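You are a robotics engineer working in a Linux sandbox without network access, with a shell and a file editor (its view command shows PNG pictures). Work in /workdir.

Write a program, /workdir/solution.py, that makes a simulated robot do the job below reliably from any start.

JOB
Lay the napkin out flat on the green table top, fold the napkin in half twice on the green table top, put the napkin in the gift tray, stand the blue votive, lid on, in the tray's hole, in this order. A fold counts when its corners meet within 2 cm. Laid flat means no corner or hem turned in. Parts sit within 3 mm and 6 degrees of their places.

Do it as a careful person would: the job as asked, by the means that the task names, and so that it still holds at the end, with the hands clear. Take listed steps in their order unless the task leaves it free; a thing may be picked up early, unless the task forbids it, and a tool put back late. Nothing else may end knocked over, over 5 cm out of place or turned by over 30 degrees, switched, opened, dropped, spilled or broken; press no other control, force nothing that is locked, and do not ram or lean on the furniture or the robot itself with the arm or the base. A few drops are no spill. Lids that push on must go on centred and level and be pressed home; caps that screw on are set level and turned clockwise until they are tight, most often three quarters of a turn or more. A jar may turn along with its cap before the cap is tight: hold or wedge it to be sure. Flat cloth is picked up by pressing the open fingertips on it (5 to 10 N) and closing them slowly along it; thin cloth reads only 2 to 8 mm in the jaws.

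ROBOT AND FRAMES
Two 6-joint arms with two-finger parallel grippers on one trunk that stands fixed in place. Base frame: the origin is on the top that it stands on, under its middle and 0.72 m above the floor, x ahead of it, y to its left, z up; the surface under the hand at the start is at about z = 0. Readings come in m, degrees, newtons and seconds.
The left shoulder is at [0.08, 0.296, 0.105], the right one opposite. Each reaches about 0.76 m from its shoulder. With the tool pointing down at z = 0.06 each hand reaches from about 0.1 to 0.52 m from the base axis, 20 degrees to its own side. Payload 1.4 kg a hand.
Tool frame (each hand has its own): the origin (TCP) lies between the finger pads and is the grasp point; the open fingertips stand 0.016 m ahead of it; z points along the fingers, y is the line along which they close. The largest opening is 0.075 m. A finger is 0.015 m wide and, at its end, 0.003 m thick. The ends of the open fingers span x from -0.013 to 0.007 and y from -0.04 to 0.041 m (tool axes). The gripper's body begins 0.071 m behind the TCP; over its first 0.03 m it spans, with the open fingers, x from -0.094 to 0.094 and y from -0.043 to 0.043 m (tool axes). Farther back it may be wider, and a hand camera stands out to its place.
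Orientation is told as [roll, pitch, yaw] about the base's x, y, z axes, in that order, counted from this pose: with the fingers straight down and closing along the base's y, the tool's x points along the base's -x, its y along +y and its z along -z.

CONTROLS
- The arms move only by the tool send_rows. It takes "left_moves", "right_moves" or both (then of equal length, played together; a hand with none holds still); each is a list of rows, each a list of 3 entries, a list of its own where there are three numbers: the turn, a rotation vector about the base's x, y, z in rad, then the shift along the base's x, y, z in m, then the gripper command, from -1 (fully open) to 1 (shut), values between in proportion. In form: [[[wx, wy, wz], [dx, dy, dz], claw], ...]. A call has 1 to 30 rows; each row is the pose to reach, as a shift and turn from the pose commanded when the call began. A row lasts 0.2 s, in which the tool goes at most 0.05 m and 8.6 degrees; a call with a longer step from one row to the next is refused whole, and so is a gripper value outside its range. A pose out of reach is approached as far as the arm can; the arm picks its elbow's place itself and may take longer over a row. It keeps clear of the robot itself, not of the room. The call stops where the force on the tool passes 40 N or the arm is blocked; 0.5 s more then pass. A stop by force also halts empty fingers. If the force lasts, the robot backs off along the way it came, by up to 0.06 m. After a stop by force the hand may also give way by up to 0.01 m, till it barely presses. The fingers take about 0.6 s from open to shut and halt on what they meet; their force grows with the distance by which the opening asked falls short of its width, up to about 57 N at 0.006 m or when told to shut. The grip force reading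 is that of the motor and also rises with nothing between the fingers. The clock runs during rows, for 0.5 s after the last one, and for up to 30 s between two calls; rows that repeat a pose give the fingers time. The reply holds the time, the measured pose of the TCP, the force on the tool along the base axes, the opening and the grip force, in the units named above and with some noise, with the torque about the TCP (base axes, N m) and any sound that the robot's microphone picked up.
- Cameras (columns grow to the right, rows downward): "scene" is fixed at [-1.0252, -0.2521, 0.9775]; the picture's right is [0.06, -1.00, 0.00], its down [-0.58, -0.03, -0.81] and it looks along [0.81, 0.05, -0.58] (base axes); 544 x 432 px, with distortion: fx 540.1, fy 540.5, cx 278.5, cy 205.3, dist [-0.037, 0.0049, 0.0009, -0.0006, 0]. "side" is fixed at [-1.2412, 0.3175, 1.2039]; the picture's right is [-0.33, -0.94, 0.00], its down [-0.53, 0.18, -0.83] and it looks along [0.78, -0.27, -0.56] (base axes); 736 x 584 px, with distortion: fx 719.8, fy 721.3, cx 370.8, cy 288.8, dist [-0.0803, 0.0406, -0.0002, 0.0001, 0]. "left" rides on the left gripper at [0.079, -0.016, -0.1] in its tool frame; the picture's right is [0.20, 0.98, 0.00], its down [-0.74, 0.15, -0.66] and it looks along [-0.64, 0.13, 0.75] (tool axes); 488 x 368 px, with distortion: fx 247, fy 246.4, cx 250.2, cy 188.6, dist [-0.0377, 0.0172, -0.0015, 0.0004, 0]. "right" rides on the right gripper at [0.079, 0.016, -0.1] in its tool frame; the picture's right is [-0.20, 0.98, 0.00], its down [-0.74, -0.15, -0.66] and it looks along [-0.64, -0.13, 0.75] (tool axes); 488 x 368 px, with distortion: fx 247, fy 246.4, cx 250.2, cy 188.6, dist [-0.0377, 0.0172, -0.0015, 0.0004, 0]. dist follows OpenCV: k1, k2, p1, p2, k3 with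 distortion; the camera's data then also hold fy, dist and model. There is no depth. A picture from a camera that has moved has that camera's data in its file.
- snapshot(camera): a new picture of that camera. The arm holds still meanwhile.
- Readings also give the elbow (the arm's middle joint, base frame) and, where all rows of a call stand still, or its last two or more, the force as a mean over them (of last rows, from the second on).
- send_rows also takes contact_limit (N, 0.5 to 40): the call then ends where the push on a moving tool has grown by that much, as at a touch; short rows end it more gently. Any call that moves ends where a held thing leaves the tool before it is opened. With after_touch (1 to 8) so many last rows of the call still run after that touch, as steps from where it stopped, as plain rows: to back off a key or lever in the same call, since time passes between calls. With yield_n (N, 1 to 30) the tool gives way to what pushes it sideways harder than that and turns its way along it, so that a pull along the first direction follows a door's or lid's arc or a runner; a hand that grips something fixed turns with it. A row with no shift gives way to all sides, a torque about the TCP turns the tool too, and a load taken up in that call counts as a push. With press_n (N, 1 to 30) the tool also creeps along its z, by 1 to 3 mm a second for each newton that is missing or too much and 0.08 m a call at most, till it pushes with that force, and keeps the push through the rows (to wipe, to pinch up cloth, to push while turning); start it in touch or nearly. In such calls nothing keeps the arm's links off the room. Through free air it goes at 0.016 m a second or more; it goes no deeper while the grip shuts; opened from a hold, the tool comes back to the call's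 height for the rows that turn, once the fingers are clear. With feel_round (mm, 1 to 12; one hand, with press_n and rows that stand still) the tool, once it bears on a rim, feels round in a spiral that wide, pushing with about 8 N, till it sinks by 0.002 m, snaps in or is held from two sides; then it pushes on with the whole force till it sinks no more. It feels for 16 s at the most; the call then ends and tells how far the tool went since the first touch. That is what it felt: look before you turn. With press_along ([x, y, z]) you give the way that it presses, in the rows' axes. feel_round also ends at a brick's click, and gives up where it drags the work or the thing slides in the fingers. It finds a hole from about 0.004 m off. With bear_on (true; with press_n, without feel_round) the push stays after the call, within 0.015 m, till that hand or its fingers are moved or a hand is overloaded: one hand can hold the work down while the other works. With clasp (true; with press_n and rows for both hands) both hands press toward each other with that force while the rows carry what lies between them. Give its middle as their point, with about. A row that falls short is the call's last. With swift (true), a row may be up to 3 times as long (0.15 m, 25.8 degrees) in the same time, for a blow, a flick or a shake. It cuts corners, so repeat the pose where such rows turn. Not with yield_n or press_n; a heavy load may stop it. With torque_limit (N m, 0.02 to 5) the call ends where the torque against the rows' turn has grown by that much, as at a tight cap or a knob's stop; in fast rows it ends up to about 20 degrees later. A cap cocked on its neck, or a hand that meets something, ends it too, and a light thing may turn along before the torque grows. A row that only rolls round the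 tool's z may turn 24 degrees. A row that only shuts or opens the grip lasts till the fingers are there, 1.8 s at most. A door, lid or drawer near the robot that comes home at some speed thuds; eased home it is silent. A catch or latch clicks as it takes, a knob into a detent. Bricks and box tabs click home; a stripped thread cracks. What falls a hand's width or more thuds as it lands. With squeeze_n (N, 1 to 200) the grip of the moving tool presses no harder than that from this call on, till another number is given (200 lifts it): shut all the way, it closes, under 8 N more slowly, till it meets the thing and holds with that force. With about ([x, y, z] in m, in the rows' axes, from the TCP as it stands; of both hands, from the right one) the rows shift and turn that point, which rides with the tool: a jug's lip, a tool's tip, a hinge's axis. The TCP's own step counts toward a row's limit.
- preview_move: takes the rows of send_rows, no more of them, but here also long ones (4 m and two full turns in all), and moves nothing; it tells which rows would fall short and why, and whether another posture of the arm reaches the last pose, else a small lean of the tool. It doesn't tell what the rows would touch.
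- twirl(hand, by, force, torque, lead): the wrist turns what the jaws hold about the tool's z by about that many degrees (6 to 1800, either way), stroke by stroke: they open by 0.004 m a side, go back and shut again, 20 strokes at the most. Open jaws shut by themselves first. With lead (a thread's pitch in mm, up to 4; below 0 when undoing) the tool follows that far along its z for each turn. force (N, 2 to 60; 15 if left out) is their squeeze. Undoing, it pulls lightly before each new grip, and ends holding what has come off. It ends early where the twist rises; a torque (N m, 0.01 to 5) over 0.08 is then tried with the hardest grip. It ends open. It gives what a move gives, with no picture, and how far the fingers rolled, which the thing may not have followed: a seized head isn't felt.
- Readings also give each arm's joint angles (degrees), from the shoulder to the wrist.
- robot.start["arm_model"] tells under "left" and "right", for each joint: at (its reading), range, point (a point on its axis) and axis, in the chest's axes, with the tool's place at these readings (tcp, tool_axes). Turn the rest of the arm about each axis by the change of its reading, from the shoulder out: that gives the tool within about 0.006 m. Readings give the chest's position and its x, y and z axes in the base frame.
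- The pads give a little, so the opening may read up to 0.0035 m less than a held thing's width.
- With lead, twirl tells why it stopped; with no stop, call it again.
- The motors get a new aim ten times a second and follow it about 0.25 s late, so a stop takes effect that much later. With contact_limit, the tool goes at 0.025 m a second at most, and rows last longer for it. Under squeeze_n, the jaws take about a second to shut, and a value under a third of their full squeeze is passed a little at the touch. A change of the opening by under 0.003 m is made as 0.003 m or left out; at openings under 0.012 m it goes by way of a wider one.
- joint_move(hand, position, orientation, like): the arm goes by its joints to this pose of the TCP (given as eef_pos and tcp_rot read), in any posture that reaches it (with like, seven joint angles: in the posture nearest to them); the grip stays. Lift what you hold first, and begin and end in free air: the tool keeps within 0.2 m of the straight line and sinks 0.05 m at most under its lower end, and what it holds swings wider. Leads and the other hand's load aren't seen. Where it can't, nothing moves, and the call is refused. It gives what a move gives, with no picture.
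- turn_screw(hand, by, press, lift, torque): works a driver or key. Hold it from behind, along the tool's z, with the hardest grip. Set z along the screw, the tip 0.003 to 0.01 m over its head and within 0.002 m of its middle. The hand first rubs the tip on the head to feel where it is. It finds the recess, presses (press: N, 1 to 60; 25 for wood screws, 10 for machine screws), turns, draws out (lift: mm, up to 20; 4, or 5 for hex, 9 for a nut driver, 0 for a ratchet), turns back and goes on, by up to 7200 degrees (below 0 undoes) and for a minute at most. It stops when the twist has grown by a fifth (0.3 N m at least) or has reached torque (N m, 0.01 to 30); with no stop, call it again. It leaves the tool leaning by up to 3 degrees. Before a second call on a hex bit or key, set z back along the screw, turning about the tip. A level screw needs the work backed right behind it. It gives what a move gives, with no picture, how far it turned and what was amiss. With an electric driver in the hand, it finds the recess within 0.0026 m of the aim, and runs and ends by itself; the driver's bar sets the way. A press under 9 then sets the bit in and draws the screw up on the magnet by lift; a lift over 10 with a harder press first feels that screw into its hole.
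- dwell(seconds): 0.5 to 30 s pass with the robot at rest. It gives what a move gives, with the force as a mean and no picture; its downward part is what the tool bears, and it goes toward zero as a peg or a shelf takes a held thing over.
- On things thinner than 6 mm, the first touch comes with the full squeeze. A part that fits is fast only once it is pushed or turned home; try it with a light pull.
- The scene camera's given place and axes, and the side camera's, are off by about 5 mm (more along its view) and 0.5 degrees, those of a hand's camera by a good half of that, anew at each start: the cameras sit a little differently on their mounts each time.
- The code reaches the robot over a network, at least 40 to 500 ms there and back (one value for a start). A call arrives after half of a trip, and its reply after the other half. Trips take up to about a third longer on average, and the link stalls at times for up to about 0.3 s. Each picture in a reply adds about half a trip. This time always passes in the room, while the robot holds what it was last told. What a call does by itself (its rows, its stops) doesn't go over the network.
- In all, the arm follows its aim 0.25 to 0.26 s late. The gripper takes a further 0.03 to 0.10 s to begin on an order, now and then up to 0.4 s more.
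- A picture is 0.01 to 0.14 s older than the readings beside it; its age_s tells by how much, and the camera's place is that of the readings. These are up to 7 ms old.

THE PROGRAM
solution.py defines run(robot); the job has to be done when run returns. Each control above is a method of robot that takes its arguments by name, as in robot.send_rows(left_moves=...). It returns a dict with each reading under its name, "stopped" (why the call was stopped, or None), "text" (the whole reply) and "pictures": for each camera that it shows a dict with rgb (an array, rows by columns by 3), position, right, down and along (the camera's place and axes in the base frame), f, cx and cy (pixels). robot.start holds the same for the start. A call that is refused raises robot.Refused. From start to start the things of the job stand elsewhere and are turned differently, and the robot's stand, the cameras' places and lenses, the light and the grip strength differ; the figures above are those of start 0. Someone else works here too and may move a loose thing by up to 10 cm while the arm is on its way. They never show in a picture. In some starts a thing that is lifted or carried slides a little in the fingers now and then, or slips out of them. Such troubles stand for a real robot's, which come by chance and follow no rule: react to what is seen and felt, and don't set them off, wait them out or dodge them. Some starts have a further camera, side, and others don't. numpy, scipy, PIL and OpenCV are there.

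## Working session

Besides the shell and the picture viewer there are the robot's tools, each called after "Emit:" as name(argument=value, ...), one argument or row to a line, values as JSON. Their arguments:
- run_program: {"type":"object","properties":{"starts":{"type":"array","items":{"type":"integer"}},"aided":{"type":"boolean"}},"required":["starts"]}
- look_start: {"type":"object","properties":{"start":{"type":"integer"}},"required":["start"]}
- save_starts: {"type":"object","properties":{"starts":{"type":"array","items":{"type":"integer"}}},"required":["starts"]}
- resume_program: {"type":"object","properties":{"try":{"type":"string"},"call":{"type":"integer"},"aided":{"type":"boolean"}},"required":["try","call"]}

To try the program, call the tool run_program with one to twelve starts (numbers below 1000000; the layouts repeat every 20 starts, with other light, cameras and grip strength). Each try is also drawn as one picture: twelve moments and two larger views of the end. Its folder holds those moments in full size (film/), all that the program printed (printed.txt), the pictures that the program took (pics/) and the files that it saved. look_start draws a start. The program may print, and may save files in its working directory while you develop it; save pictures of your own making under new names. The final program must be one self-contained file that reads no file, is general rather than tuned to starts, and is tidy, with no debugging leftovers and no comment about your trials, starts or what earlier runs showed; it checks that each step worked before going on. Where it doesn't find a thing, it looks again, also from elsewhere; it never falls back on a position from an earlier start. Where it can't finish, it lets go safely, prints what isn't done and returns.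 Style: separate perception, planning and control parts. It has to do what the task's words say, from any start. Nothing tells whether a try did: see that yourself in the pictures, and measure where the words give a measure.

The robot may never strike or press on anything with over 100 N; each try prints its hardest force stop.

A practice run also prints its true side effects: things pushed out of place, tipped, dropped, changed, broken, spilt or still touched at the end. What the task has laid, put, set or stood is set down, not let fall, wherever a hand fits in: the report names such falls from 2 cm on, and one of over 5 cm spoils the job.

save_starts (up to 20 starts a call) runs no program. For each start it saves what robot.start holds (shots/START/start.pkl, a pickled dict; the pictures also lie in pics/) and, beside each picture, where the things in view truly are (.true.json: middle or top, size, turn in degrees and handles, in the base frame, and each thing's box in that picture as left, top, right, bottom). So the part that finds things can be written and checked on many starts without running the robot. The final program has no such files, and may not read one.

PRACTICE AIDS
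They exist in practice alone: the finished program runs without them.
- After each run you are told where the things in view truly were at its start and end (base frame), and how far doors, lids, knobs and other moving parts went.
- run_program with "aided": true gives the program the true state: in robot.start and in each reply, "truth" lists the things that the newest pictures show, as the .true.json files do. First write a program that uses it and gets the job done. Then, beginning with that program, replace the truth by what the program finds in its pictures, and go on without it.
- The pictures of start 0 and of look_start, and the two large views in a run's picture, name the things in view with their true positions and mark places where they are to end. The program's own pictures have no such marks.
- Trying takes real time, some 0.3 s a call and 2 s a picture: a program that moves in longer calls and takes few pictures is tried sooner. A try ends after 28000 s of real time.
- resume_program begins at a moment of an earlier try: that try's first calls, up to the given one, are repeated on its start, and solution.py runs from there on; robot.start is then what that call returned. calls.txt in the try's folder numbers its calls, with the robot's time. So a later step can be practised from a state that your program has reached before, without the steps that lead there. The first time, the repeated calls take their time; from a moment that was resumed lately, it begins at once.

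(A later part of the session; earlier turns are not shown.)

```bash
cd /workdir && cat src/a_head.py src/b_kin.py src/c_motion.py
```

```text
import itertools

import cv2
import numpy as np
from scipy import ndimage
from scipy.optimize import least_squares
from scipy.spatial.distance import cdist
from scipy.spatial.transform import Rotation

HANDS = ("left", "right")
OTHER = {"left": "right", "right": "left"}
SIGN = {"left": 1, "right": -1}
JOINTS = [0, 1, 3, 4, 5, 6]        # the readings list one more joint, which is fixed
TOOL_DOWN = np.diag([-1.0, 1.0, -1.0])
UP = np.array([0.0, 0.0, 1.0])
TIP = np.array([0.002, 0.0, 0.016])   # middle of the fingertips, tool frame
FULL_OPENING = 0.075


class Unfinished(Exception):
    """A step of the job could not be done."""


def turn(vector):
    return Rotation.from_rotvec(vector).as_matrix()


def turn_vector(matrix):
    return Rotation.from_matrix(matrix).as_rotvec()


def unit(v):
    v = np.asarray(v, float)
    return v / (np.linalg.norm(v) + 1e-12)


def heading(angle):
    return np.array([np.cos(angle), np.sin(angle)])


def bearing(v):
    return float(np.arctan2(v[1], v[0]))


def wrap(angle, period=2 * np.pi):
    return (angle + period / 2) % period - period / 2


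def at_height(xy, z):
    return np.array([xy[0], xy[1], z], float)


def tool_axes(yaw, lean=(0.0, 0.0)):
    """Fingers down, turned by yaw, then leant so that they point toward `lean` (its length in rad)."""
    return turn([lean[1], -lean[0], 0.0]) @ turn(UP * yaw) @ TOOL_DOWN


def yaw_of(axes):
    """The yaw of the tool once its lean is taken out."""
    tilt = unit(np.cross(-UP, axes[:, 2])) * np.arccos(np.clip(-axes[2, 2], -1, 1))
    return bearing(-(turn(-tilt) @ axes)[:, 0])


def claw_for(opening):
    return float(np.clip(1.0 - 2.0 * opening / FULL_OPENING, -1.0, 1.0))
class Chain:
    """Kinematics of one arm, and the balls that stand for its links. Joint angles may be stacks."""

    # centre (tool frame) and radius: fingers, their rails, the gripper's body and the camera
    HAND_BALLS = np.array([
        [0.002, 0.024, -0.022, 0.022], [0.002, -0.024, -0.022, 0.022],
        [-0.020, 0.050, -0.055, 0.025], [-0.020, -0.050, -0.055, 0.025],
        [-0.075, 0.045, -0.068, 0.020], [-0.075, -0.045, -0.068, 0.020],
        [-0.044, 0.000, -0.095, 0.048], [0.083, 0.0, -0.106, 0.028], [0.035, 0.0, -0.112, 0.018]])

    def __init__(self, model, chest):
        self.rest = np.radians(np.array(model["at"])[JOINTS])
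        limits = np.radians(np.array(model["range"])[JOINTS])
        self.low, self.high = limits[:, 0], limits[:, 1]
        self.points = np.array(model["point"])[JOINTS] + chest
        axes = np.array(model["axis"])[JOINTS]
        self.axes = axes / np.linalg.norm(axes, axis=1, keepdims=True)
        self.skew = np.array([np.cross(np.eye(3), a) for a in self.axes])
        self.skew2 = self.skew @ self.skew
        self.tcp = np.array(model["tcp"]) + chest
        u, _, vt = np.linalg.svd(np.array(model["tool_axes"]).T)
        self.tool = u @ vt
        self.foot = self.points[0][:2]
        self.sense = np.sign(self.axes[0, 2])        # the two arms count their turns in opposite ways
        shoulder, elbow, wrist, motor, roll = self.points[1:]
        outward = unit(self.axes[4] * (self.axes[4] @ (motor - roll)))
        balls = [(shoulder + (elbow - shoulder) * s, 0.04, 1) for s in (0.2, 0.45, 0.7)]
        balls += [(elbow, 0.055, 1)] + [(elbow + (wrist - elbow) * s, 0.045, 2) for s in (0.35, 0.7)]
        balls += [(wrist, 0.042, 2), (motor + 0.02 * outward, 0.046, 3), (roll, 0.04, 4)]
        balls += [(self.tcp + self.tool @ b[:3], b[3], 5) for b in self.HAND_BALLS]
        self.ball_centre, self.ball_radius, self.ball_link = (np.array(column) for column in zip(*balls))
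        self.ball_finger = np.isin(np.arange(len(balls)), len(balls) - len(self.HAND_BALLS) + np.arange(2))

    def frames(self, q):
        """The turn and shift of each link from where it is at the model's readings."""
        change = (q - self.rest)[..., None, None]
        spins = np.eye(3) + np.sin(change) * self.skew + (1 - np.cos(change)) * self.skew2
        slides = self.points[:, :, None] - spins @ self.points[:, :, None]
        turns, shifts = spins.copy(), slides.copy()
        for i in range(1, 6):
            shifts[..., i, :, :] = shifts[..., i - 1, :, :] + turns[..., i - 1, :, :] @ slides[..., i, :, :]
            turns[..., i, :, :] = turns[..., i - 1, :, :] @ spins[..., i, :, :]
        return turns, shifts[..., 0]

    def pose(self, q):
        turns, shifts = self.frames(q)
        return turns[..., 5, :, :] @ self.tcp + shifts[..., 5, :], turns[..., 5, :, :] @ self.tool

    def state(self, q, base=0.0):
        """TCP, tool axes, a point and the direction of each joint's axis, and the balls' centres."""
        turns, shifts = self.frames(q)
        shifts = shifts + base
        points = (turns @ self.points[:, :, None])[..., 0] + shifts
        axes = (turns @ self.axes[:, :, None])[..., 0]
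        balls = (turns[..., self.ball_link, :, :] @ self.ball_centre[:, :, None])[..., 0] + shifts[..., self.ball_link, :]
        hand = turns[..., 5, :, :]
        return hand @ self.tcp + shifts[..., 5, :], hand @ self.tool, points, axes, balls


class Room:
    """What the links must keep off: the table, the wall with its sill, the mast and the arms' feet."""

    SILL_DEPTH, WALL_GAP = 0.058, 0.012
    MAST_FOOT_RADIUS = 0.05

    def __init__(self, table_back, feet):
        self.table_back = table_back
        posts = [([0.0, 0.0, 0.03], [-0.17, 0.0, 0.56], 0.03), (np.zeros(3), UP * 0.04, self.MAST_FOOT_RADIUS)]
        posts += [(at_height(f, 0.0), at_height(f, 0.11), 0.06) for f in feet]
        self.roots, self.tops, self.radii = (np.array(column, float) for column in zip(*posts))
        self.margins = np.r_[0.003, 0.008, [0.022] * len(posts)]

    def gaps(self, centres):
        """Room left between each centre and each obstacle, and the direction that leads away from it."""
        span, offset = self.tops - self.roots, centres[..., None, :] - self.roots
        offset = offset - span * np.clip(np.sum(offset * span, -1) / np.sum(span * span, -1), 0, 1)[..., None]
        length = np.linalg.norm(offset, axis=-1)
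        rise = np.clip((centres[..., 2] - 0.075) / 0.07, 0, 1)        # under the sill there is room up to the wall
        depth = self.WALL_GAP + (self.SILL_DEPTH - self.WALL_GAP) * rise * rise * (3 - 2 * rise)
        slope = (self.SILL_DEPTH - self.WALL_GAP) * 6 * rise * (1 - rise) / 0.07
        planes = np.stack([centres[..., 2], self.table_back - depth - centres[..., 0]], -1)
        normals = np.stack([np.broadcast_to(UP, centres.shape), [-1.0, 0.0, 0.0] - slope[..., None] * UP], -2)
        return (np.concatenate([planes, length - self.radii], -1) - self.margins,
                np.concatenate([normals, offset / length[..., None]], -2))


class Arm:
    """One arm in true joint angles: the motors' readings plus the calibrated offsets."""

    LIMIT_MARGIN = np.radians(2.0)
    OWN_MARGIN, NEIGHBOUR_MARGIN = 0.022, 0.008

    def __init__(self, model, chest):
        self.chain = Chain(model, chest)
        self.offset, self.base = np.zeros(6), np.zeros(3)
        self.room = None

    def limits(self):
        """The joints' ranges, less the postures that are stretched out or folded back."""
        low = np.maximum(self.chain.low + self.LIMIT_MARGIN, np.radians([-180, -42, 32, -180, 15, -180]))
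        high = np.minimum(self.chain.high - self.LIMIT_MARGIN, np.radians([180, 180, 165, 180, 165, 180]))
        return low + self.offset, high + self.offset

    def read_pose(self, q):
        return self.chain.pose(q - self.offset)

    def tip(self, q):
        position, axes = self.chain.pose(q)
        return position + self.base + axes @ TIP, axes

    def balls(self, q):
        return self.chain.state(q, self.base)[4]

    def facing(self, xy):
        """The yaw at which the hand faces away from its own foot."""
        return bearing(np.asarray(xy[:2]) - self.chain.foot)

    def easy_axes(self, point, yaw):
        """Tool axes at that yaw, leant away from the foot as far as the wrist needs at that place."""
        outward, outreach = heading(self.facing(point)), np.linalg.norm(point[:2] - self.chain.foot)
        lean = outward * np.clip(2.6 * (point[2] - 0.14) + 2.4 * max(outreach - 0.36, 0.0), 0.0, 1.3)
        lean[0] = max(lean[0], min(5.0 * (point[0] - self.room.table_back + 0.21), 1.0))
        return tool_axes(yaw, lean)

    def guess(self, point):
        return np.r_[self.chain.sense * self.facing(point), np.radians([15.0, 95.0, 70.0, 90.0, 0.0])]

    def _gaps(self, balls, neighbour):
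        """For the balls from the forearm on: room left to each obstacle, and the way out."""
        chain = self.chain
        moving, upper = chain.ball_link >= 2, chain.ball_link == 1
        centres, radii = balls[..., moving, :], chain.ball_radius[moving, None]
        gaps, away = self.room.gaps(centres)
        gaps[..., chain.ball_finger[moving], 0] = 1.0        # the fingers may touch the table
        own_reach = np.where(chain.ball_link[moving, None] == 5, chain.ball_radius[upper] + self.OWN_MARGIN, -1.0)
        obstacles = [(balls[..., None, upper, :], own_reach)]
        if neighbour is not None:
            obstacles.append((neighbour[..., None, :, :], chain.ball_radius + self.NEIGHBOUR_MARGIN))
        for others, reach in obstacles:
            apart = centres[..., None, :] - others
            length = np.linalg.norm(apart, axis=-1)
            gaps = np.concatenate([gaps, length - reach], -1)
            away = np.concatenate([away, apart / length[..., None]], -2)
        return gaps - radii, away

    def clearance(self, q, neighbour):
        """The least room that each posture leaves; `neighbour` holds the other arm's balls."""
        _, _, points, _, balls = self.chain.state(q, self.base)
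        facing = self.chain.sense * q[..., 0]
        outreach = (points[..., 5, :2] - self.chain.foot) * np.stack([np.cos(facing), np.sin(facing)], -1)
        return np.minimum(self._gaps(balls, neighbour)[0].min((-1, -2)), outreach.sum(-1) - 0.06)

    def reach(self, point, axes):
        """Joint angles for a stack of tool axes with the fingertips at `point` (one, or a stack), and which of them do it."""
        low, high = self.limits()
        q = np.tile(self.guess(np.reshape(point, (-1, 3)).mean(0)), (len(axes), 1))
        q[:, 5] = wrap(q[0, 0] - self.chain.sense * np.arctan2(-axes[:, 0, 1], axes[:, 1, 1]))
        for _ in range(14):
            q = np.clip(q, low, high)
            position, tool, points, spins, _ = self.chain.state(q, self.base)
            tip = position + tool @ TIP
            error = np.c_[point - tip, 0.2 * turn_vector(axes @ np.swapaxes(tool, 1, 2))]
            slopes = np.concatenate([np.cross(spins, tip[:, None] - points), 0.2 * spins], -1)
            step = np.linalg.solve(slopes @ np.swapaxes(slopes, 1, 2) + 1e-5 * np.eye(6), slopes @ error[..., None])[..., 0]
            q = q + step * np.minimum(1.0, 0.5 / (np.abs(step).max(1, keepdims=True) + 1e-12))
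        return np.clip(q, low, high), np.linalg.norm(error, axis=1) < 0.001

    def follow(self, point, wanted, q, neighbour, stiff=1.0):
        """Joint angles near q that put the fingertips at `point`, with the tool as near to `wanted` as
        limits and obstacles allow. Returns them with the miss in metres."""
        chain, (low, high) = self.chain, self.limits()
        moving, weight = np.nonzero(chain.ball_link >= 2)[0], 0.006 * stiff

        def linearise(q):
            position, axes, points, spins, balls = chain.state(q, self.base)
            tip = position + axes @ TIP
            gaps, away = self._gaps(balls, neighbour)
            near = np.nonzero(gaps < 0.03)
            ball = moving[near[0]]
            pushes = np.sum(np.cross(spins, balls[ball, None] - points) * away[near][:, None], -1)
            pushes *= np.arange(6) <= chain.ball_link[ball, None]
            error = np.r_[point - tip, weight * turn_vector(wanted @ axes.T)]
            slopes = np.vstack([np.cross(spins, tip - points).T, weight * spins.T])
            gaps = np.r_[0.5 * gaps[near], 3 * (q - low), 3 * (high - q)]
            pushes = np.vstack([0.5 * pushes, 3 * np.eye(6), -3 * np.eye(6)])
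            return error @ error + np.sum(np.minimum(gaps, 0) ** 2), error, slopes, gaps, pushes

        damping, state = 2e-6, linearise(q)
        for _ in range(40):
            cost, error, slopes, gaps, pushes = state
            active = gaps < 0
            for _ in range(6):
                J = np.vstack([slopes, pushes[active]])
                step = np.linalg.solve(J.T @ J + damping * np.eye(6), J.T @ np.r_[error, -gaps[active]])
                before, active = active, gaps + pushes @ step < 0
                if np.array_equal(before, active):
                    break
            size = np.abs(step).max()
            step *= min(1.0, 0.15 / (size + 1e-12))
            trial = linearise(q + step)
            if trial[0] < cost:
                q, state, damping = q + step, trial, max(damping / 3, 2e-6)
            else:
                damping *= 8
            if size < 5e-4:
                break
        return q, float(np.linalg.norm(state[1][:3]) - 2 * min(state[3].min(), 0.0))

    def route(self, start, goal, neighbour, floor):
        """Postures through which straight moves of the joints lead to `goal`, clear of everything and
        with the fingers above `floor`; None if none are found."""
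        def room(q):
            tip, axes = self.tip(q)
            return np.minimum(self.clearance(q, neighbour), tip[..., 2] - 0.04 * np.abs(axes[..., 2, 1]) - floor)

        def clear(a, b, samples):
            share = np.linspace(0, 1, samples + 2)[1:-1, None, None]
            allowed = np.minimum(room(a), 0) * (1 - share[..., 0]) + np.minimum(room(b), 0) * share[..., 0] - 0.003
            return np.all(room(a + (b - a) * share) > allowed, axis=0)

        def length(a, b):
            return np.linalg.norm((b - a) * [1.3, 1.0, 1.0, 0.8, 0.8, 0.6], axis=-1)

        if clear(start[None], goal[None], 30)[0]:
            return [goal]
        random = np.random.default_rng(0)
        for spread in (0.25, 0.45, 0.8):
            vias = start + (goal - start) * random.uniform(0, 1, (400, 1)) + random.normal(0, spread, (400, 6))
            vias = np.clip(vias, *self.limits())
            vias = vias[room(vias) > 0.005]
            vias = vias[np.argsort(length(start, vias) + length(vias, goal))][:150]
            if not len(vias):
                continue
            first, last = vias[clear(start[None], vias, 12)], vias[clear(vias, goal[None], 12)]
            pairs = sorted(((a, b) for a in first[:15] for b in last[:15]),
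                           key=lambda p: length(start, p[0]) + length(*p) + length(p[1], goal))
            for a, b in pairs[:60]:
                if clear(np.array([start, a, b]), np.array([a, b, goal]), 30).all():
                    return [a, b, goal]
        return None
class Move:
    """A goal for one hand: fingertip place, tool axes and opening; what is left out stays."""

    def __init__(self, point=None, axes=None, opening=None):
        self.point = None if point is None else np.asarray(point, float)
        self.axes, self.opening = axes, opening


class Motion:
    """Turns goals into rows, sends them and keeps track of what is commanded."""

    ROW_SHIFT, ROW_TURN, CALL_ROWS = 0.046, np.radians(8.2), 30

    def __init__(self, robot, model):
        self.robot = robot
        self.reply = robot.start
        chest = np.array(robot.start["chest position"])
        self.arms = {h: Arm(model[h], chest) for h in HANDS}
        self.commanded = {h: self.read_joints(h) for h in HANDS}
        self.opening = {h: FULL_OPENING for h in HANDS}

    def reading(self, hand, name):
        return np.array(self.reply[f"{hand}_{name}"], float)

    def read_joints(self, hand):
        """The joint readings, refined by the TCP's reading, which has the finer steps."""
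        chain = self.arms[hand].chain
        q = np.radians(self.reading(hand, "joint angles")[JOINTS])
        position, _, points, spins, _ = chain.state(q)
        J = np.cross(spins, position - points).T
        return q + J.T @ np.linalg.solve(J @ J.T + 0.005 * np.eye(3), self.reading(hand, "eef_pos") - position)

    def joints(self, hand):
        return self.read_joints(hand) + self.arms[hand].offset

    def aimed_joints(self, hand):
        return self.commanded[hand] + self.arms[hand].offset

    def tip(self, hand):
        return self.arms[hand].tip(self.joints(hand))

    def aim(self, hand):
        return self.arms[hand].tip(self.aimed_joints(hand))

    def balls(self, hand):
        return self.arms[hand].balls(self.aimed_joints(hand))

    def plan(self, goals, speed=0.18, least_rows=1, start=None):
        """Rows (true joint angles, opening) for each hand along straight legs through its goals,
        and the worst miss on the way."""
        goals = {h: g if isinstance(g, list) else [g] for h, g in goals.items()}
        latest = {h: self.aimed_joints(h) for h in HANDS} | (start or {})
        paths = {h: [(latest[h], self.opening[h])] for h in goals}
        wanted = {h: self.arms[h].tip(latest[h]) for h in goals}
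        worst = 0.0
        for leg in range(max(len(g) for g in goals.values())):
            legs, count = {}, least_rows
            for hand, moves in goals.items():
                move = moves[leg] if leg < len(moves) else Move()
                point, axes = wanted[hand]
                end = (point if move.point is None else move.point, axes if move.axes is None else move.axes)
                axes_at, angle = self._swing(self.arms[hand], point, axes, *end)
                opening = paths[hand][-1][1]
                legs[hand] = (point, end[0], axes_at, opening, opening if move.opening is None else move.opening)
                count = max(count, np.linalg.norm(end[0] - point) / (0.2 * speed), 1.05 * angle / self.ROW_TURN)
                wanted[hand] = end
            count = int(np.ceil(count - 1e-6))
            for share in np.arange(1, count + 1) / count:
                row = {}
                for hand, (a, b, axes_at, open_a, open_b) in legs.items():
                    neighbour = self.arms[OTHER[hand]].balls(latest[OTHER[hand]])
                    latest[hand], miss = self.arms[hand].follow(a + (b - a) * share, axes_at(share), latest[hand], neighbour)
                    row[hand] = (latest[hand], open_a + (open_b - open_a) * share)
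                    worst = max(worst, miss)
                self._append(paths, row)
        return {h: p[1:] for h, p in paths.items()}, worst

    @staticmethod
    def _swing(arm, start, start_axes, end, end_axes):
        """The tool's axes along a leg, turning the way that the wrist's roll allows, and the angle."""
        def split(point, axes):
            tilt = unit(np.cross(-UP, axes[:, 2])) * np.arccos(np.clip(-axes[2, 2], -1, 1))
            facing = arm.facing(point)
            return tilt, facing + wrap(yaw_of(axes) - facing)
        (tilt_a, yaw_a), (tilt_b, yaw_b) = split(start, start_axes), split(end, end_axes)

        def axes_at(share):
            return turn(tilt_a + (tilt_b - tilt_a) * share) @ tool_axes(yaw_a + (yaw_b - yaw_a) * share)
        return axes_at, float(np.hypot(np.linalg.norm(tilt_b - tilt_a), yaw_b - yaw_a))

    def _append(self, paths, row):
        """Adds a row, in as many parts as the limits on one step ask for."""
        for parts in range(1, 200):
            shares = np.linspace(0, 1, parts + 1)
            steps = {h: np.array([paths[h][-1][0] + (q - paths[h][-1][0]) * s for s in shares]) for h, (q, _) in row.items()}
            poses = [self.arms[h].read_pose(steps[h]) for h in row]
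            if all(np.linalg.norm(np.diff(p, axis=0), axis=1).max() <= self.ROW_SHIFT
                   and np.linalg.norm(turn_vector(r[1:] @ np.swapaxes(r[:-1], 1, 2)), axis=1).max() <= self.ROW_TURN
                   for p, r in poses):
                break
        for hand, (_, opening) in row.items():
            before = paths[hand][-1][1]
            paths[hand] += list(zip(steps[hand][1:], before + (opening - before) * shares[1:]))

    def play(self, paths, rest=0, **options):
        """Sends the rows; returns why they were stopped, or None."""
        paths = {h: p + [p[-1]] * rest for h, p in paths.items()}
        for first in range(0, len(next(iter(paths.values()))), self.CALL_ROWS):
            rows, part = {}, {h: p[first:first + self.CALL_ROWS] for h, p in paths.items()}
            for hand, path in part.items():
                arm = self.arms[hand]
                p0, r0 = arm.chain.pose(self.commanded[hand])
                poses = [(*arm.read_pose(q), opening) for q, opening in path]
                rows[f"{hand}_moves"] = [[turn_vector(r @ r0.T).tolist(), (p - p0).tolist(), claw_for(opening)]
                                         for p, r, opening in poses]
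            self.reply = self.robot.send_rows(**rows, **options)
            stopped = self.reply["stopped"]
            for hand, path in part.items():
                self.commanded[hand] = path[-1][0] - self.arms[hand].offset
                self.opening[hand] = path[-1][1]
                if "press_n" not in options and not stopped and self._astray(hand):
                    stopped = "fell short"
            if stopped or "press_n" in options:
                self.commanded.update({h: self.read_joints(h) for h in part})
            if stopped:
                return stopped
        return None

    def _astray(self, hand):
        (point, axes), (aim, aim_axes) = self.tip(hand), self.aim(hand)
        return np.linalg.norm(point - aim) > 0.018 or np.linalg.norm(turn_vector(axes @ aim_axes.T)) > 0.1

    def go(self, goals, speed=0.18, least_rows=1, **options):
        """Moves the fingertips along straight legs."""
        paths, miss = self.plan(goals, speed, least_rows)
        return "out of reach" if miss > 0.015 else self.play(paths, **options)

    def travel(self, hand, q, opening=None, floor=0.085):
        """Moves a hand through free air to a posture, rising first if it is low."""
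        arm, paths = self.arms[hand], {hand: []}
        point, _ = self.aim(hand)
        if point[2] < floor:
            paths, _ = self.plan({hand: Move(at_height(point, floor + 0.01))})
        paths[hand].insert(0, (self.aimed_joints(hand), self.opening[hand]))
        route = arm.route(paths[hand][-1][0], q, self.balls(OTHER[hand]), floor)
        if route is None:
            return "no way"
        for via in route:
            self._append(paths, {hand: (via, self.opening[hand] if opening is None else opening)})
        return self.play({hand: paths[hand][1:]}, rest=1)
```

```bash
cd /workdir && cat src/d_camera.py src/e_viewplan.py src/f_colour.py src/g_calib.py src/h_eyes.py
```

```text
class View:
    """A picture with its camera's place, axes (rows: right, down, along) and lens."""

    def __init__(self, picture):
        self.rgb = picture["rgb"]
        self.place = np.array(picture["position"], float)
        u, _, vt = np.linalg.svd(np.array([picture["right"], picture["down"], picture["along"]], float))
        self.axes = u @ vt
        self.lens = np.array([[picture["f"], 0, picture["cx"]],
                              [0, picture.get("fy", picture["f"]), picture["cy"]], [0, 0, 1.0]])
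        self.dist = np.array(picture.get("dist", np.zeros(5)), float)
        self.size = np.array(self.rgb.shape[1::-1])
        self.free = np.ones(self.rgb.shape[:2], bool)    # pixels that no part of the robot covers

    def pixels(self, local):
        """Pixels of points given in the camera's axes; far outside the picture for those out of view."""
        depth = np.maximum(local[..., 2], 1e-4)
        x, y = local[..., 0] / depth, local[..., 1] / depth
        r2 = np.minimum(x * x + y * y, 2.5)
        k1, k2, p1, p2, k3 = self.dist
        grow = 1 + r2 * (k1 + r2 * (k2 + r2 * k3))
        xc, yc = np.clip(x, -2, 2), np.clip(y, -2, 2)
        u = x * grow + 2 * p1 * xc * yc + p2 * (r2 + 2 * xc * xc)
        v = y * grow + p1 * (r2 + 2 * yc * yc) + 2 * p2 * xc * yc
        return np.clip(np.stack([u, v], -1) * self.lens[[0, 1], [0, 1]] + self.lens[:2, 2], -4000, 4000)

    def project(self, points):
        return self.pixels((np.asarray(points, float) - self.place) @ self.axes.T)

    def rays(self, pixels):
        flat = cv2.undistortPoints(np.asarray(pixels, float).reshape(-1, 1, 2), self.lens, self.dist)[:, 0]
        return np.c_[flat, np.ones(len(flat))] @ self.axes

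    def on_level(self, pixels, z=0.0):
        rays = self.rays(pixels)
        return self.place + rays * ((z - self.place[2]) / np.minimum(rays[:, 2], -1e-3))[:, None]

    def shows(self, pixels, border=2):
        inside = np.all((pixels >= border) & (pixels <= self.size - 1 - border), axis=-1)
        index = np.clip(np.rint(pixels).astype(int), 0, self.size - 1)
        return inside & self.free[index[..., 1], index[..., 0]]

    def cover_balls(self, centres, radii):
        covered = np.zeros(self.free.shape, np.uint8)
        ring = np.array([heading(a) for a in np.linspace(0, 2 * np.pi, 12, endpoint=False)])
        for centre, radius in zip(centres, radii):
            local = self.axes @ (centre - self.place)
            if local[2] > 0.03:
                across = unit(np.cross(local, [0.0, 1.0, 0.0]))
                outline = local + 1.1 * radius * ring @ np.array([across, unit(np.cross(local, across))])
                cv2.fillConvexPoly(covered, cv2.convexHull(self.pixels(outline).astype(np.int32)), 1)
        self.free &= covered == 0


class HandCamera:
    """Where a hand's camera sits on the tool, and what the gripper hides from it."""

    def __init__(self, view, tool_position, tool_axes_read):
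        self.model = view
        self.place = tool_axes_read.T @ (view.place - tool_position)
        self.axes = view.axes @ tool_axes_read
        self.error = np.zeros(6)       # shift and turn of the mount, from calibration

    def mount(self, error=None):
        error = self.error if error is None else error
        return self.place + error[:3], self.axes @ turn(error[3:]).T

    def tool_pixels(self, points, error=None):
        place, axes = self.mount(error)
        return self.model.pixels((np.asarray(points, float) - place) @ axes.T)

    def free_pixels(self, opening, margin=7):
        covered = np.zeros(self.model.free.shape, np.uint8)
        parts = [np.array([[x, y, z] for x in (0.008, -0.09) for y in (-0.052, 0.052) for z in (-0.066, -0.09)])]
        for side in (-1, 1):
            finger = np.array([[0.005, 0.0, 0.018], [0.005, 0.002, 0.018], [-0.010, 0.0, 0.016],
                               [0.005, 0.028, -0.052], [0.005, 0.0, -0.066], [0.005, 0.028, -0.066],
                               [-0.05, 0.0, -0.06], [-0.05, 0.03, -0.06]])
            parts.append((finger + [0, opening / 2, 0]) * [1, side, 1])
        for part in parts:
            cv2.fillConvexPoly(covered, cv2.convexHull(self.tool_pixels(part).astype(np.int32)), 1)
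        return cv2.dilate(covered, np.ones((2 * margin + 1, 2 * margin + 1), np.uint8)) == 0
def disc_points(centre, radius, z=0.0):
    ring = [np.asarray(centre[:2]) + r * heading(a) for r, n in ((radius, 12), (radius / 2, 6))
            for a in np.linspace(0, 2 * np.pi, n, endpoint=False)]
    return np.array([at_height(p, z) for p in ring + [centre]])


def best_lookout(arm, camera, targets, q_now, neighbour, lowest=0.10, sharp=900.0):
    """Joint angles from which the hand's camera sees most of `targets`, large and from above.
    `neighbour` holds the other arm's balls, which may also block the sight;
    `sharp` is the resolution in pixels a metre beyond which nothing is gained."""
    chain, view = arm.chain, camera.model
    free = camera.free_pixels(FULL_OPENING, margin=9).astype(np.uint8)
    free[[0, -1]], free[:, [0, -1]] = 0, 0
    room = cv2.distanceTransform(free, cv2.DIST_L2, 3) - cv2.distanceTransform(1 - free, cv2.DIST_L2, 3)
    mount_place, mount_axes = camera.mount()

    def worth(q):
        position, axes = chain.pose(q)
        position = position + arm.base
        place = position + axes @ mount_place
        sight = targets - place[:, None]
        pixels = view.pixels(sight @ axes @ mount_axes.T)
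        index = np.clip(np.rint(pixels).astype(int), 0, view.size - 1)
        inside = room[index[..., 1], index[..., 0]] - np.abs(pixels - index).sum(-1)
        distance = np.linalg.norm(sight, axis=2)
        steep = np.clip(-sight[..., 2] / distance, 0, 1)
        quality = np.minimum(view.lens[0, 0] * steep / distance / sharp, 1.0) ** 0.6 * steep
        reach = np.einsum("nbk,ntk->nbt", neighbour - place[:, None], sight / distance[..., None])
        aside = np.sum((neighbour - place[:, None]) ** 2, -1)[..., None] - reach ** 2
        blocked = np.any((aside < chain.ball_radius[:, None] ** 2) & (reach > 0) & (reach < distance[:, None]), axis=1)
        value = np.mean(quality * ~blocked * np.clip(inside / 14, 0, 1) + 0.001 * np.minimum(inside, 0).clip(-200), 1)
        low = np.minimum((position + axes @ TIP)[:, 2] - 0.04 * np.abs(axes[:, 2, 1]), place[:, 2] - 0.03)
        tight = np.maximum.reduce([0.015 - arm.clearance(q, neighbour), lowest - low,
                                   0.1 * (axes[:, 2, 2] + 0.45), np.zeros(len(q))])
        return value - 20 * tight - 0.02 * np.abs(q - q_now).max(1)

    random = np.random.default_rng(0)
    low, high = arm.limits()
    low, high = low + 0.03, high - 0.03
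    middle = arm.guess(targets.mean(0)) + np.radians([0, -10, -15, 0, 0, 0])
    pool = np.clip(middle + random.normal(size=(2500, 6)) * np.radians([30, 25, 25, 20, 25, 70]), low, high)
    for spread in (14, 9, 6, 4, 2.5, 1.5):
        best = pool[np.argsort(-worth(pool))[:16]]
        scatter = random.normal(size=(480, 6)) * np.radians(spread) * [0.7, 0.7, 0.7, 1, 1, 2]
        pool = np.vstack([best, np.clip(np.repeat(best, 30, 0) + scatter, low, high)])
    return pool[np.argmax(worth(pool))]
class Colours:
    """A picture's colours, told by how they differ from the table's, which takes out the camera's cast."""

    def __init__(self, view, tint=None):
        smooth = cv2.GaussianBlur(view.rgb.astype(np.float32), (0, 0), 0.9)
        log = np.log(smooth + 6.0)
        chroma = np.dstack([log[..., 0] - log[..., 1], log[..., 2] - log[..., 1]])
        self.light, self.brightest = smooth[..., 1], smooth.max(2)
        sample = chroma[view.free & (self.light > 45) & (self.brightest < 245)][::7]
        self.tint = self._table_tint(sample, tint)
        self.red, self.blue = np.moveaxis(chroma - self.tint, 2, 0)
        self.off_table = np.hypot(self.red, 0.6 * self.blue)
        self.table = (cv2.GaussianBlur(self.off_table, (0, 0), 0.8) < 0.085) & (self.light > 25)

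    @staticmethod
    def _table_tint(sample, expected):
        """The greenest of the frequent colours, near the expected one where that is given."""
        counts, a, b = np.histogram2d(*sample.T, bins=60, range=[[-0.7, 0.2]] * 2)
        cells = np.dstack(np.meshgrid(a[:-1], b[:-1], indexing="ij")) + 0.0075
        counts = ndimage.gaussian_filter(counts, 1.2)
        peaks = (counts == ndimage.maximum_filter(counts, 5)) & (counts > max(0.06 * counts.max(), 8))
        if expected is not None:
            peaks &= np.linalg.norm(cells - expected, axis=2) < 0.11
            if not peaks.any():
                return expected
        tint = cells[peaks][np.argmin(cells[peaks] @ [1.0, 0.5])]
        for _ in range(3):
            tint = sample[np.linalg.norm(sample - tint, axis=1) < 0.05].mean(0)
        return tint.astype(np.float32)


def sample_at(image, pixels):
    return ndimage.map_coordinates(image, np.moveaxis(pixels, -1, 0)[::-1], order=1, mode="nearest")


def largest_part(mask):
    labels, count = ndimage.label(mask)
    return labels == 1 + np.argmax(np.bincount(labels.ravel(), minlength=2)[1:]) if count else mask


def half_way(profiles, steps):
    """Where each profile crosses the level half way between its two ends."""
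    first, last = profiles[:, :3].mean(1, keepdims=True), profiles[:, -3:].mean(1, keepdims=True)
    share = np.clip(((profiles - first) / (last - first + 1e-9) - 0.5) * 2.5 + 0.5, 0, 1)
    return steps[-1] + (steps[1] - steps[0]) * (0.5 - share.sum(1))


def table_borders(view, colours):
    """Straight pieces of the table's outline, as pairs of rays in the camera's axes and a length
    in pixels. Seen from above, the table lies to the left of each."""
    mask = cv2.morphologyEx(colours.table.astype(np.uint8), cv2.MORPH_OPEN, np.ones((5, 5), np.uint8))
    usable = ndimage.binary_erosion(view.free, iterations=5)
    steps, found = np.arange(-5, 5.1, 0.5), []
    for contour in cv2.findContours(mask, cv2.RETR_EXTERNAL, cv2.CHAIN_APPROX_NONE)[0]:
        if len(contour) < 120:
            continue
        pixels = contour[:, 0].astype(float)
        flat = (view.rays(pixels) @ view.axes.T)[:, :2] * view.lens[0, 0]
        vertices = cv2.approxPolyDP(flat.astype(np.float32), 3.0, True)[:, 0]
        index = np.sort([np.argmin(np.abs(flat - v).sum(1)) for v in vertices])
        for a, b in zip(index, np.r_[index[1:], index[0] + len(pixels)]):
            piece = pixels[np.arange(a + 4, b - 3) % len(pixels)]
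            piece = piece[usable[piece[:, 1].astype(int), piece[:, 0].astype(int)]]
            if len(piece) < 35:
                continue
            along = unit(piece[-1] - piece[0])
            outward = np.array([-along[1], along[0]])
            profiles = sample_at(colours.off_table, piece[:, None] + steps[:, None] * outward)
            points = (view.rays(piece + half_way(profiles, steps)[:, None] * outward) @ view.axes.T)[:, :2]
            line = cv2.fitLine(points.astype(np.float32) * view.lens[0, 0], cv2.DIST_L1, 0, 0.01, 0.01)[:, 0]
            direction, middle = line[:2] * np.sign(line[:2] @ along), line[2:] / view.lens[0, 0]
            aside = (points - middle) @ [-direction[1], direction[0]] * view.lens[0, 0]
            if np.median(np.abs(aside)) < 0.5:
                ends = middle + np.percentile((points - middle) @ direction, [12, 88])[:, None] * direction
                found.append((np.c_[ends, np.ones(2)], len(piece)))
    return found


def table_extent(view, colours):
    """Lowest and highest x and y of the table top, as far as the picture shows it."""
    xs, ys = np.arange(-0.4, 1.0, 0.005), np.arange(-1.5, 1.5, 0.005)
    pixels = view.project(np.dstack(np.meshgrid(xs, ys, [0.0], indexing="ij")))
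    green = (sample_at(colours.table.astype(np.float32), pixels) > 0.5) & view.shows(pixels)
    extent = []
    for values, cover in ((xs, green.sum(1)), (ys, green.sum(0))):
        inside = cover > 0.2 * cover.max()
        inside &= largest_part(ndimage.binary_dilation(inside, iterations=30 if values is ys else 2))
        extent += [values[inside].min(), values[inside].max()]
    return np.array(extent)


def fingertip_pixel(colours, expected, pointing):
    """The end of a finger that is seen against the table, near where it is expected."""
    along, across = np.meshgrid(np.arange(-22, 14, 0.5), np.arange(-16, 16.1, 0.5), indexing="ij")
    pixels = expected + along[..., None] * pointing + across[..., None] * [-pointing[1], pointing[0]]
    behind = sample_at(colours.table.astype(np.float32), pixels) > 0.5
    if behind[along > 8].mean() < 0.97 or behind[np.abs(across) > 14].mean() < 0.6:
        return None
    light = sample_at(colours.light, pixels)
    level = np.median(light[behind])
    finger_level = np.percentile(light[along < -14], 15)
    if finger_level > 0.75 * level:
        return None
    finger = largest_part(light < (level + finger_level) / 2)
    end = along[finger].max()
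    return pixels[finger & (along > end - 2.5)].mean(0) if -12 < end < 10 else None
class Calibration:
    """Finds each arm's joint offsets, the shift of its base and its camera's mount from the table's
    edges and the fingertips in its pictures. The edges' places and each picture's play are found too."""

    ARM_SPREAD = np.r_[np.radians([0.4, 0.5, 0.5, 3.0, 3.0, 3.0]), [0.02] * 3, [0.003] * 3, np.radians([0.35] * 3)]
    PLAY_SPREAD = np.radians([0.06, 0.06, 0.08, 0.2, 0.2, 0.2])
    HOME, HOME_SPREAD = np.array([0.3, 0.24, 0.115]), np.array([0.003, 0.003, 0.0015])   # where readings are truest
    SEEN_TIP = np.array([0.0055, 0.0015, 0.016])     # the finger's corner that its camera sees, jaws shut
    OUTWARD = np.array([[-1.0, 0, 0], [1.0, 0, 0], [0, -1.0, 0], [0, 1.0, 0]])
    KEPT = 14

    def __init__(self, arms, cameras, extent):
        self.arms, self.cameras = arms, cameras
        self.rough_extent, self.extent = extent.copy(), extent.copy()
        self.sightings = []
        self.tips = {h: {-1: [], 1: []} for h in HANDS}
        self.home = {h: a.reach(self.HOME * [1, np.sign(a.chain.foot[1]), 1], TOOL_DOWN[None])[0][0] for h, a in arms.items()}

    def unknowns(self, hand):
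        return np.r_[self.arms[hand].offset, self.arms[hand].base, self.cameras[hand].error]

    def camera_pose(self, hand, q_read, x=None):
        """Place and axes of a hand's camera for the unknowns x; both arguments may be stacks."""
        camera, x = self.cameras[hand], self.unknowns(hand) if x is None else x
        position, axes = self.arms[hand].chain.pose(q_read + x[..., :6])
        place = position + x[..., 6:9] + (axes @ (camera.place + x[..., 9:12])[..., None])[..., 0]
        return place, camera.axes @ np.swapaxes(axes @ turn(x[..., 12:15]), -1, -2)

    def joints_of(self, hand, q_read, view):
        """The joint readings at the moment of a picture, from the camera's place that comes with it."""
        def errors(q):
            place, axes = self.camera_pose(hand, q, np.zeros(15))
            return np.c_[(place - view.place) / 0.001, turn_vector(view.axes.T @ axes) / 0.0007, (q - q_read) / 0.003]
        error, slope = self._linearise(errors, q_read)
        return q_read - np.linalg.lstsq(slope, error, rcond=None)[0]

    def add_picture(self, hand, q_read, opening, view, colours):
        """Takes in a picture, and gives the view its camera's true place and axes."""
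        for side in (-1, 1):
            corner = (self.SEEN_TIP + [0, opening / 2, 0]) * [1, side, 1]
            expected, root = self.cameras[hand].tool_pixels([corner, corner + [-0.003, 0.007 * side, -0.026]], np.zeros(6))
            pixel = fingertip_pixel(colours, expected, unit(expected - root)) if opening > 0.07 else None
            if pixel is not None:
                self.tips[hand][side].append(np.r_[corner, pixel])
        sighting = dict(hand=hand, q=q_read, borders=table_borders(view, colours), play=np.zeros(6))
        if sighting["borders"]:
            own = [s for s in self.sightings if s["hand"] == hand]
            if len(own) >= self.KEPT:
                weakest = min(own, key=lambda s: s["weight"])
                self.sightings = [s for s in self.sightings if s is not weakest]
            self.sightings.append(sighting)
            self.fit()
        view.place, view.axes = self.camera_pose(hand, q_read + sighting["play"])

    def _match(self, sighting, gate):
        """The borders of a picture that lie along an edge of the table: rays, edge numbers, weights."""
        hand = sighting["hand"]
        place, axes = self.camera_pose(hand, sighting["q"] + sighting["play"])
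        matched = []
        for rays, length in sighting["borders"]:
            sight = rays @ axes
            if np.any(sight[:, 2] > -0.25 * np.linalg.norm(sight, axis=1)):
                continue
            ends = place - sight * (place[2] / sight[:, 2:])
            outward = self.OUTWARD @ unit(np.cross(ends[1] - ends[0], UP))
            edge = int(np.argmax(outward))
            aside = abs(ends[:, edge // 2].mean() - self.extent[edge])
            if outward[edge] > 0.97 and aside < gate * (0.5 + 1.5 * np.linalg.norm(ends.mean(0) - place)):
                matched += [(ray, edge, min(length / 100, 1.0) ** 0.5 / 0.6) for ray in rays]
        sighting["weight"] = sum(m[2] for m in matched)
        return [np.array(column) for column in zip(*matched)]

    def _edge_errors(self, hand, q, x, rays, edges):
        """Pixels by which the rays miss their edges; rows of x hold an arm's unknowns and the extent."""
        place, axes = self.camera_pose(hand, q, x)
        across = np.abs(self.OUTWARD[edges])
        to_edge = across * x[:, 15 + edges, None] - place[:, None]
        normal = np.cross(to_edge, np.cross(across, UP)) @ np.swapaxes(axes, 1, 2)
        return np.sum(normal * rays, -1) / np.linalg.norm(normal[..., :2], axis=-1) * self.cameras[hand].model.lens[0, 0]

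    def _arm_errors(self, hand, x):
        """What is known of one arm alone, in standard deviations."""
        chain, home = self.arms[hand].chain, self.home[hand]
        errors = [x / self.ARM_SPREAD, (chain.pose(home + x[:, :6])[0] + x[:, 6:9] - chain.pose(home)[0]) / self.HOME_SPREAD]
        for seen in filter(None, self.tips[hand].values()):
            seen = np.median(seen, axis=0)
            errors.append(np.array([self.cameras[hand].tool_pixels(seen[:3], row[9:]) - seen[3:] for row in x]) / 0.8)
        return np.hstack(errors)

    @staticmethod
    def _linearise(function, x):
        values = function(x + np.vstack([np.zeros(len(x)), 1e-5 * np.eye(len(x))]))
        return values[0], (values[1:] - values[0]).T / 1e-5

    def fit(self):
        size = 34 + 6 * len(self.sightings)
        own, edges = {h: np.arange(15) + 15 * i for i, h in enumerate(HANDS)}, np.arange(30, 34)
        for gate, softness in ((0.06, 12.0), (0.06, 6.0), (0.03, 3.0), (0.02, 1.5), (0.02, 1.5)):
            blocks = [(edges, (self.extent - self.rough_extent) / 0.02, np.eye(4) / 0.02)]
            for hand, columns in own.items():
                blocks.append((columns, *self._linearise(lambda x: self._arm_errors(hand, x), self.unknowns(hand))))
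            for i, sighting in enumerate(self.sightings):
                hand, play = sighting["hand"], 34 + 6 * i + np.arange(6)
                spread = self.PLAY_SPREAD * np.hypot(1, np.linalg.norm(sighting["play"] / self.PLAY_SPREAD) / 2.5)
                blocks.append((play, sighting["play"] / spread, np.diag(1 / spread)))
                matched, q = self._match(sighting, gate), sighting["q"] + sighting["play"]
                if matched:
                    error, slope = self._linearise(lambda x: self._edge_errors(hand, q, x, *matched[:2]),
                                                   np.r_[self.unknowns(hand), self.extent])
                    weight = matched[2] / np.hypot(1, error / softness)
                    blocks.append((np.r_[own[hand], edges, play], error * weight, np.c_[slope, slope[:, :6]] * weight[:, None]))
            normal, gradient = np.zeros((size, size)), np.zeros(size)
            for columns, error, slope in blocks:
                normal[np.ix_(columns, columns)] += slope.T @ slope
                gradient[columns] += slope.T @ error
            step = -np.linalg.solve(normal, gradient)
            for hand, columns in own.items():
                arm, camera = self.arms[hand], self.cameras[hand]
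                arm.offset, arm.base, camera.error = np.split(self.unknowns(hand) + step[columns], [6, 9])
            self.extent += step[edges]
            for sighting, change in zip(self.sightings, step[34:].reshape(-1, 6)):
                sighting["play"] += change
class Eyes:
    """Takes pictures and hands them on with true camera poses, colours and the robot masked out."""

    def __init__(self, motion, start):
        self.motion = motion
        self.tints = {}
        self.scene = self._prepare("scene", start["pictures"]["scene"])
        extent = table_extent(self.scene, self.scene.colours)
        self.room = Room(extent[1] - 0.02, [arm.chain.foot for arm in motion.arms.values()])
        self.cameras = {}
        for hand, arm in motion.arms.items():
            arm.room = self.room
            self.cameras[hand] = HandCamera(View(start["pictures"][hand]), *arm.chain.pose(motion.read_joints(hand)))
        self.calibration = Calibration(motion.arms, self.cameras, extent)
        for hand in HANDS:
            self._prepare(hand, start["pictures"][hand])

    def _prepare(self, camera, picture):
        view, motion = View(picture), self.motion
        if camera in HANDS:
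            opening = float(motion.reading(camera, "opening"))
            view.free = self.cameras[camera].free_pixels(opening)
        view.colours = Colours(view, self.tints.get(camera, self.tints.get("scene")))
        self.tints[camera] = view.colours.tint
        if camera in HANDS:
            q = self.calibration.joints_of(camera, motion.read_joints(camera), view)
            self.calibration.add_picture(camera, q, opening, view, view.colours)
            if len(self.calibration.sightings) > 2:
                self.room.table_back = self.calibration.extent[1]
        for hand, arm in motion.arms.items():
            seen = arm.chain.ball_link < (3 if hand == camera else 6)
            view.cover_balls(arm.balls(motion.joints(hand))[seen], arm.chain.ball_radius[seen])
        return view

    def picture(self, camera):
        return self._prepare(camera, self.motion.robot.snapshot(camera=camera)["pictures"][camera])

    def look(self, hand, targets, **wishes):
        """Takes the hand to where it sees the targets well, and returns that view."""
        motion = self.motion
        q = best_lookout(motion.arms[hand], self.cameras[hand], targets, motion.joints(hand),
                         motion.balls(OTHER[hand]), **wishes)
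        motion.travel(hand, q, FULL_OPENING)
        return self.picture(hand)

    def open_table(self, points, eye):
        """Which points lie on the table, and are not hidden from `eye` by the mast or the arms' feet."""
        x, y = points[..., 0], points[..., 1]
        x0, x1, y0, y1 = self.calibration.extent
        free = (x > x0 + 0.005) & (x < x1 - 0.005) & (y > y0 + 0.005) & (y < y1 - 0.005)
        for arm in self.motion.arms.values():
            free &= (np.abs(x - arm.chain.foot[0]) > 0.039) | (np.abs(y - arm.chain.foot[1]) > 0.104)
        for z in (0.0, 0.02, 0.04):
            shadow = eye[:2] * z / (z - eye[2])
            free &= np.hypot(x - shadow[0], y - shadow[1]) > (Room.MAST_FOOT_RADIUS + 0.003) * eye[2] / (eye[2] - z)
        return free
```

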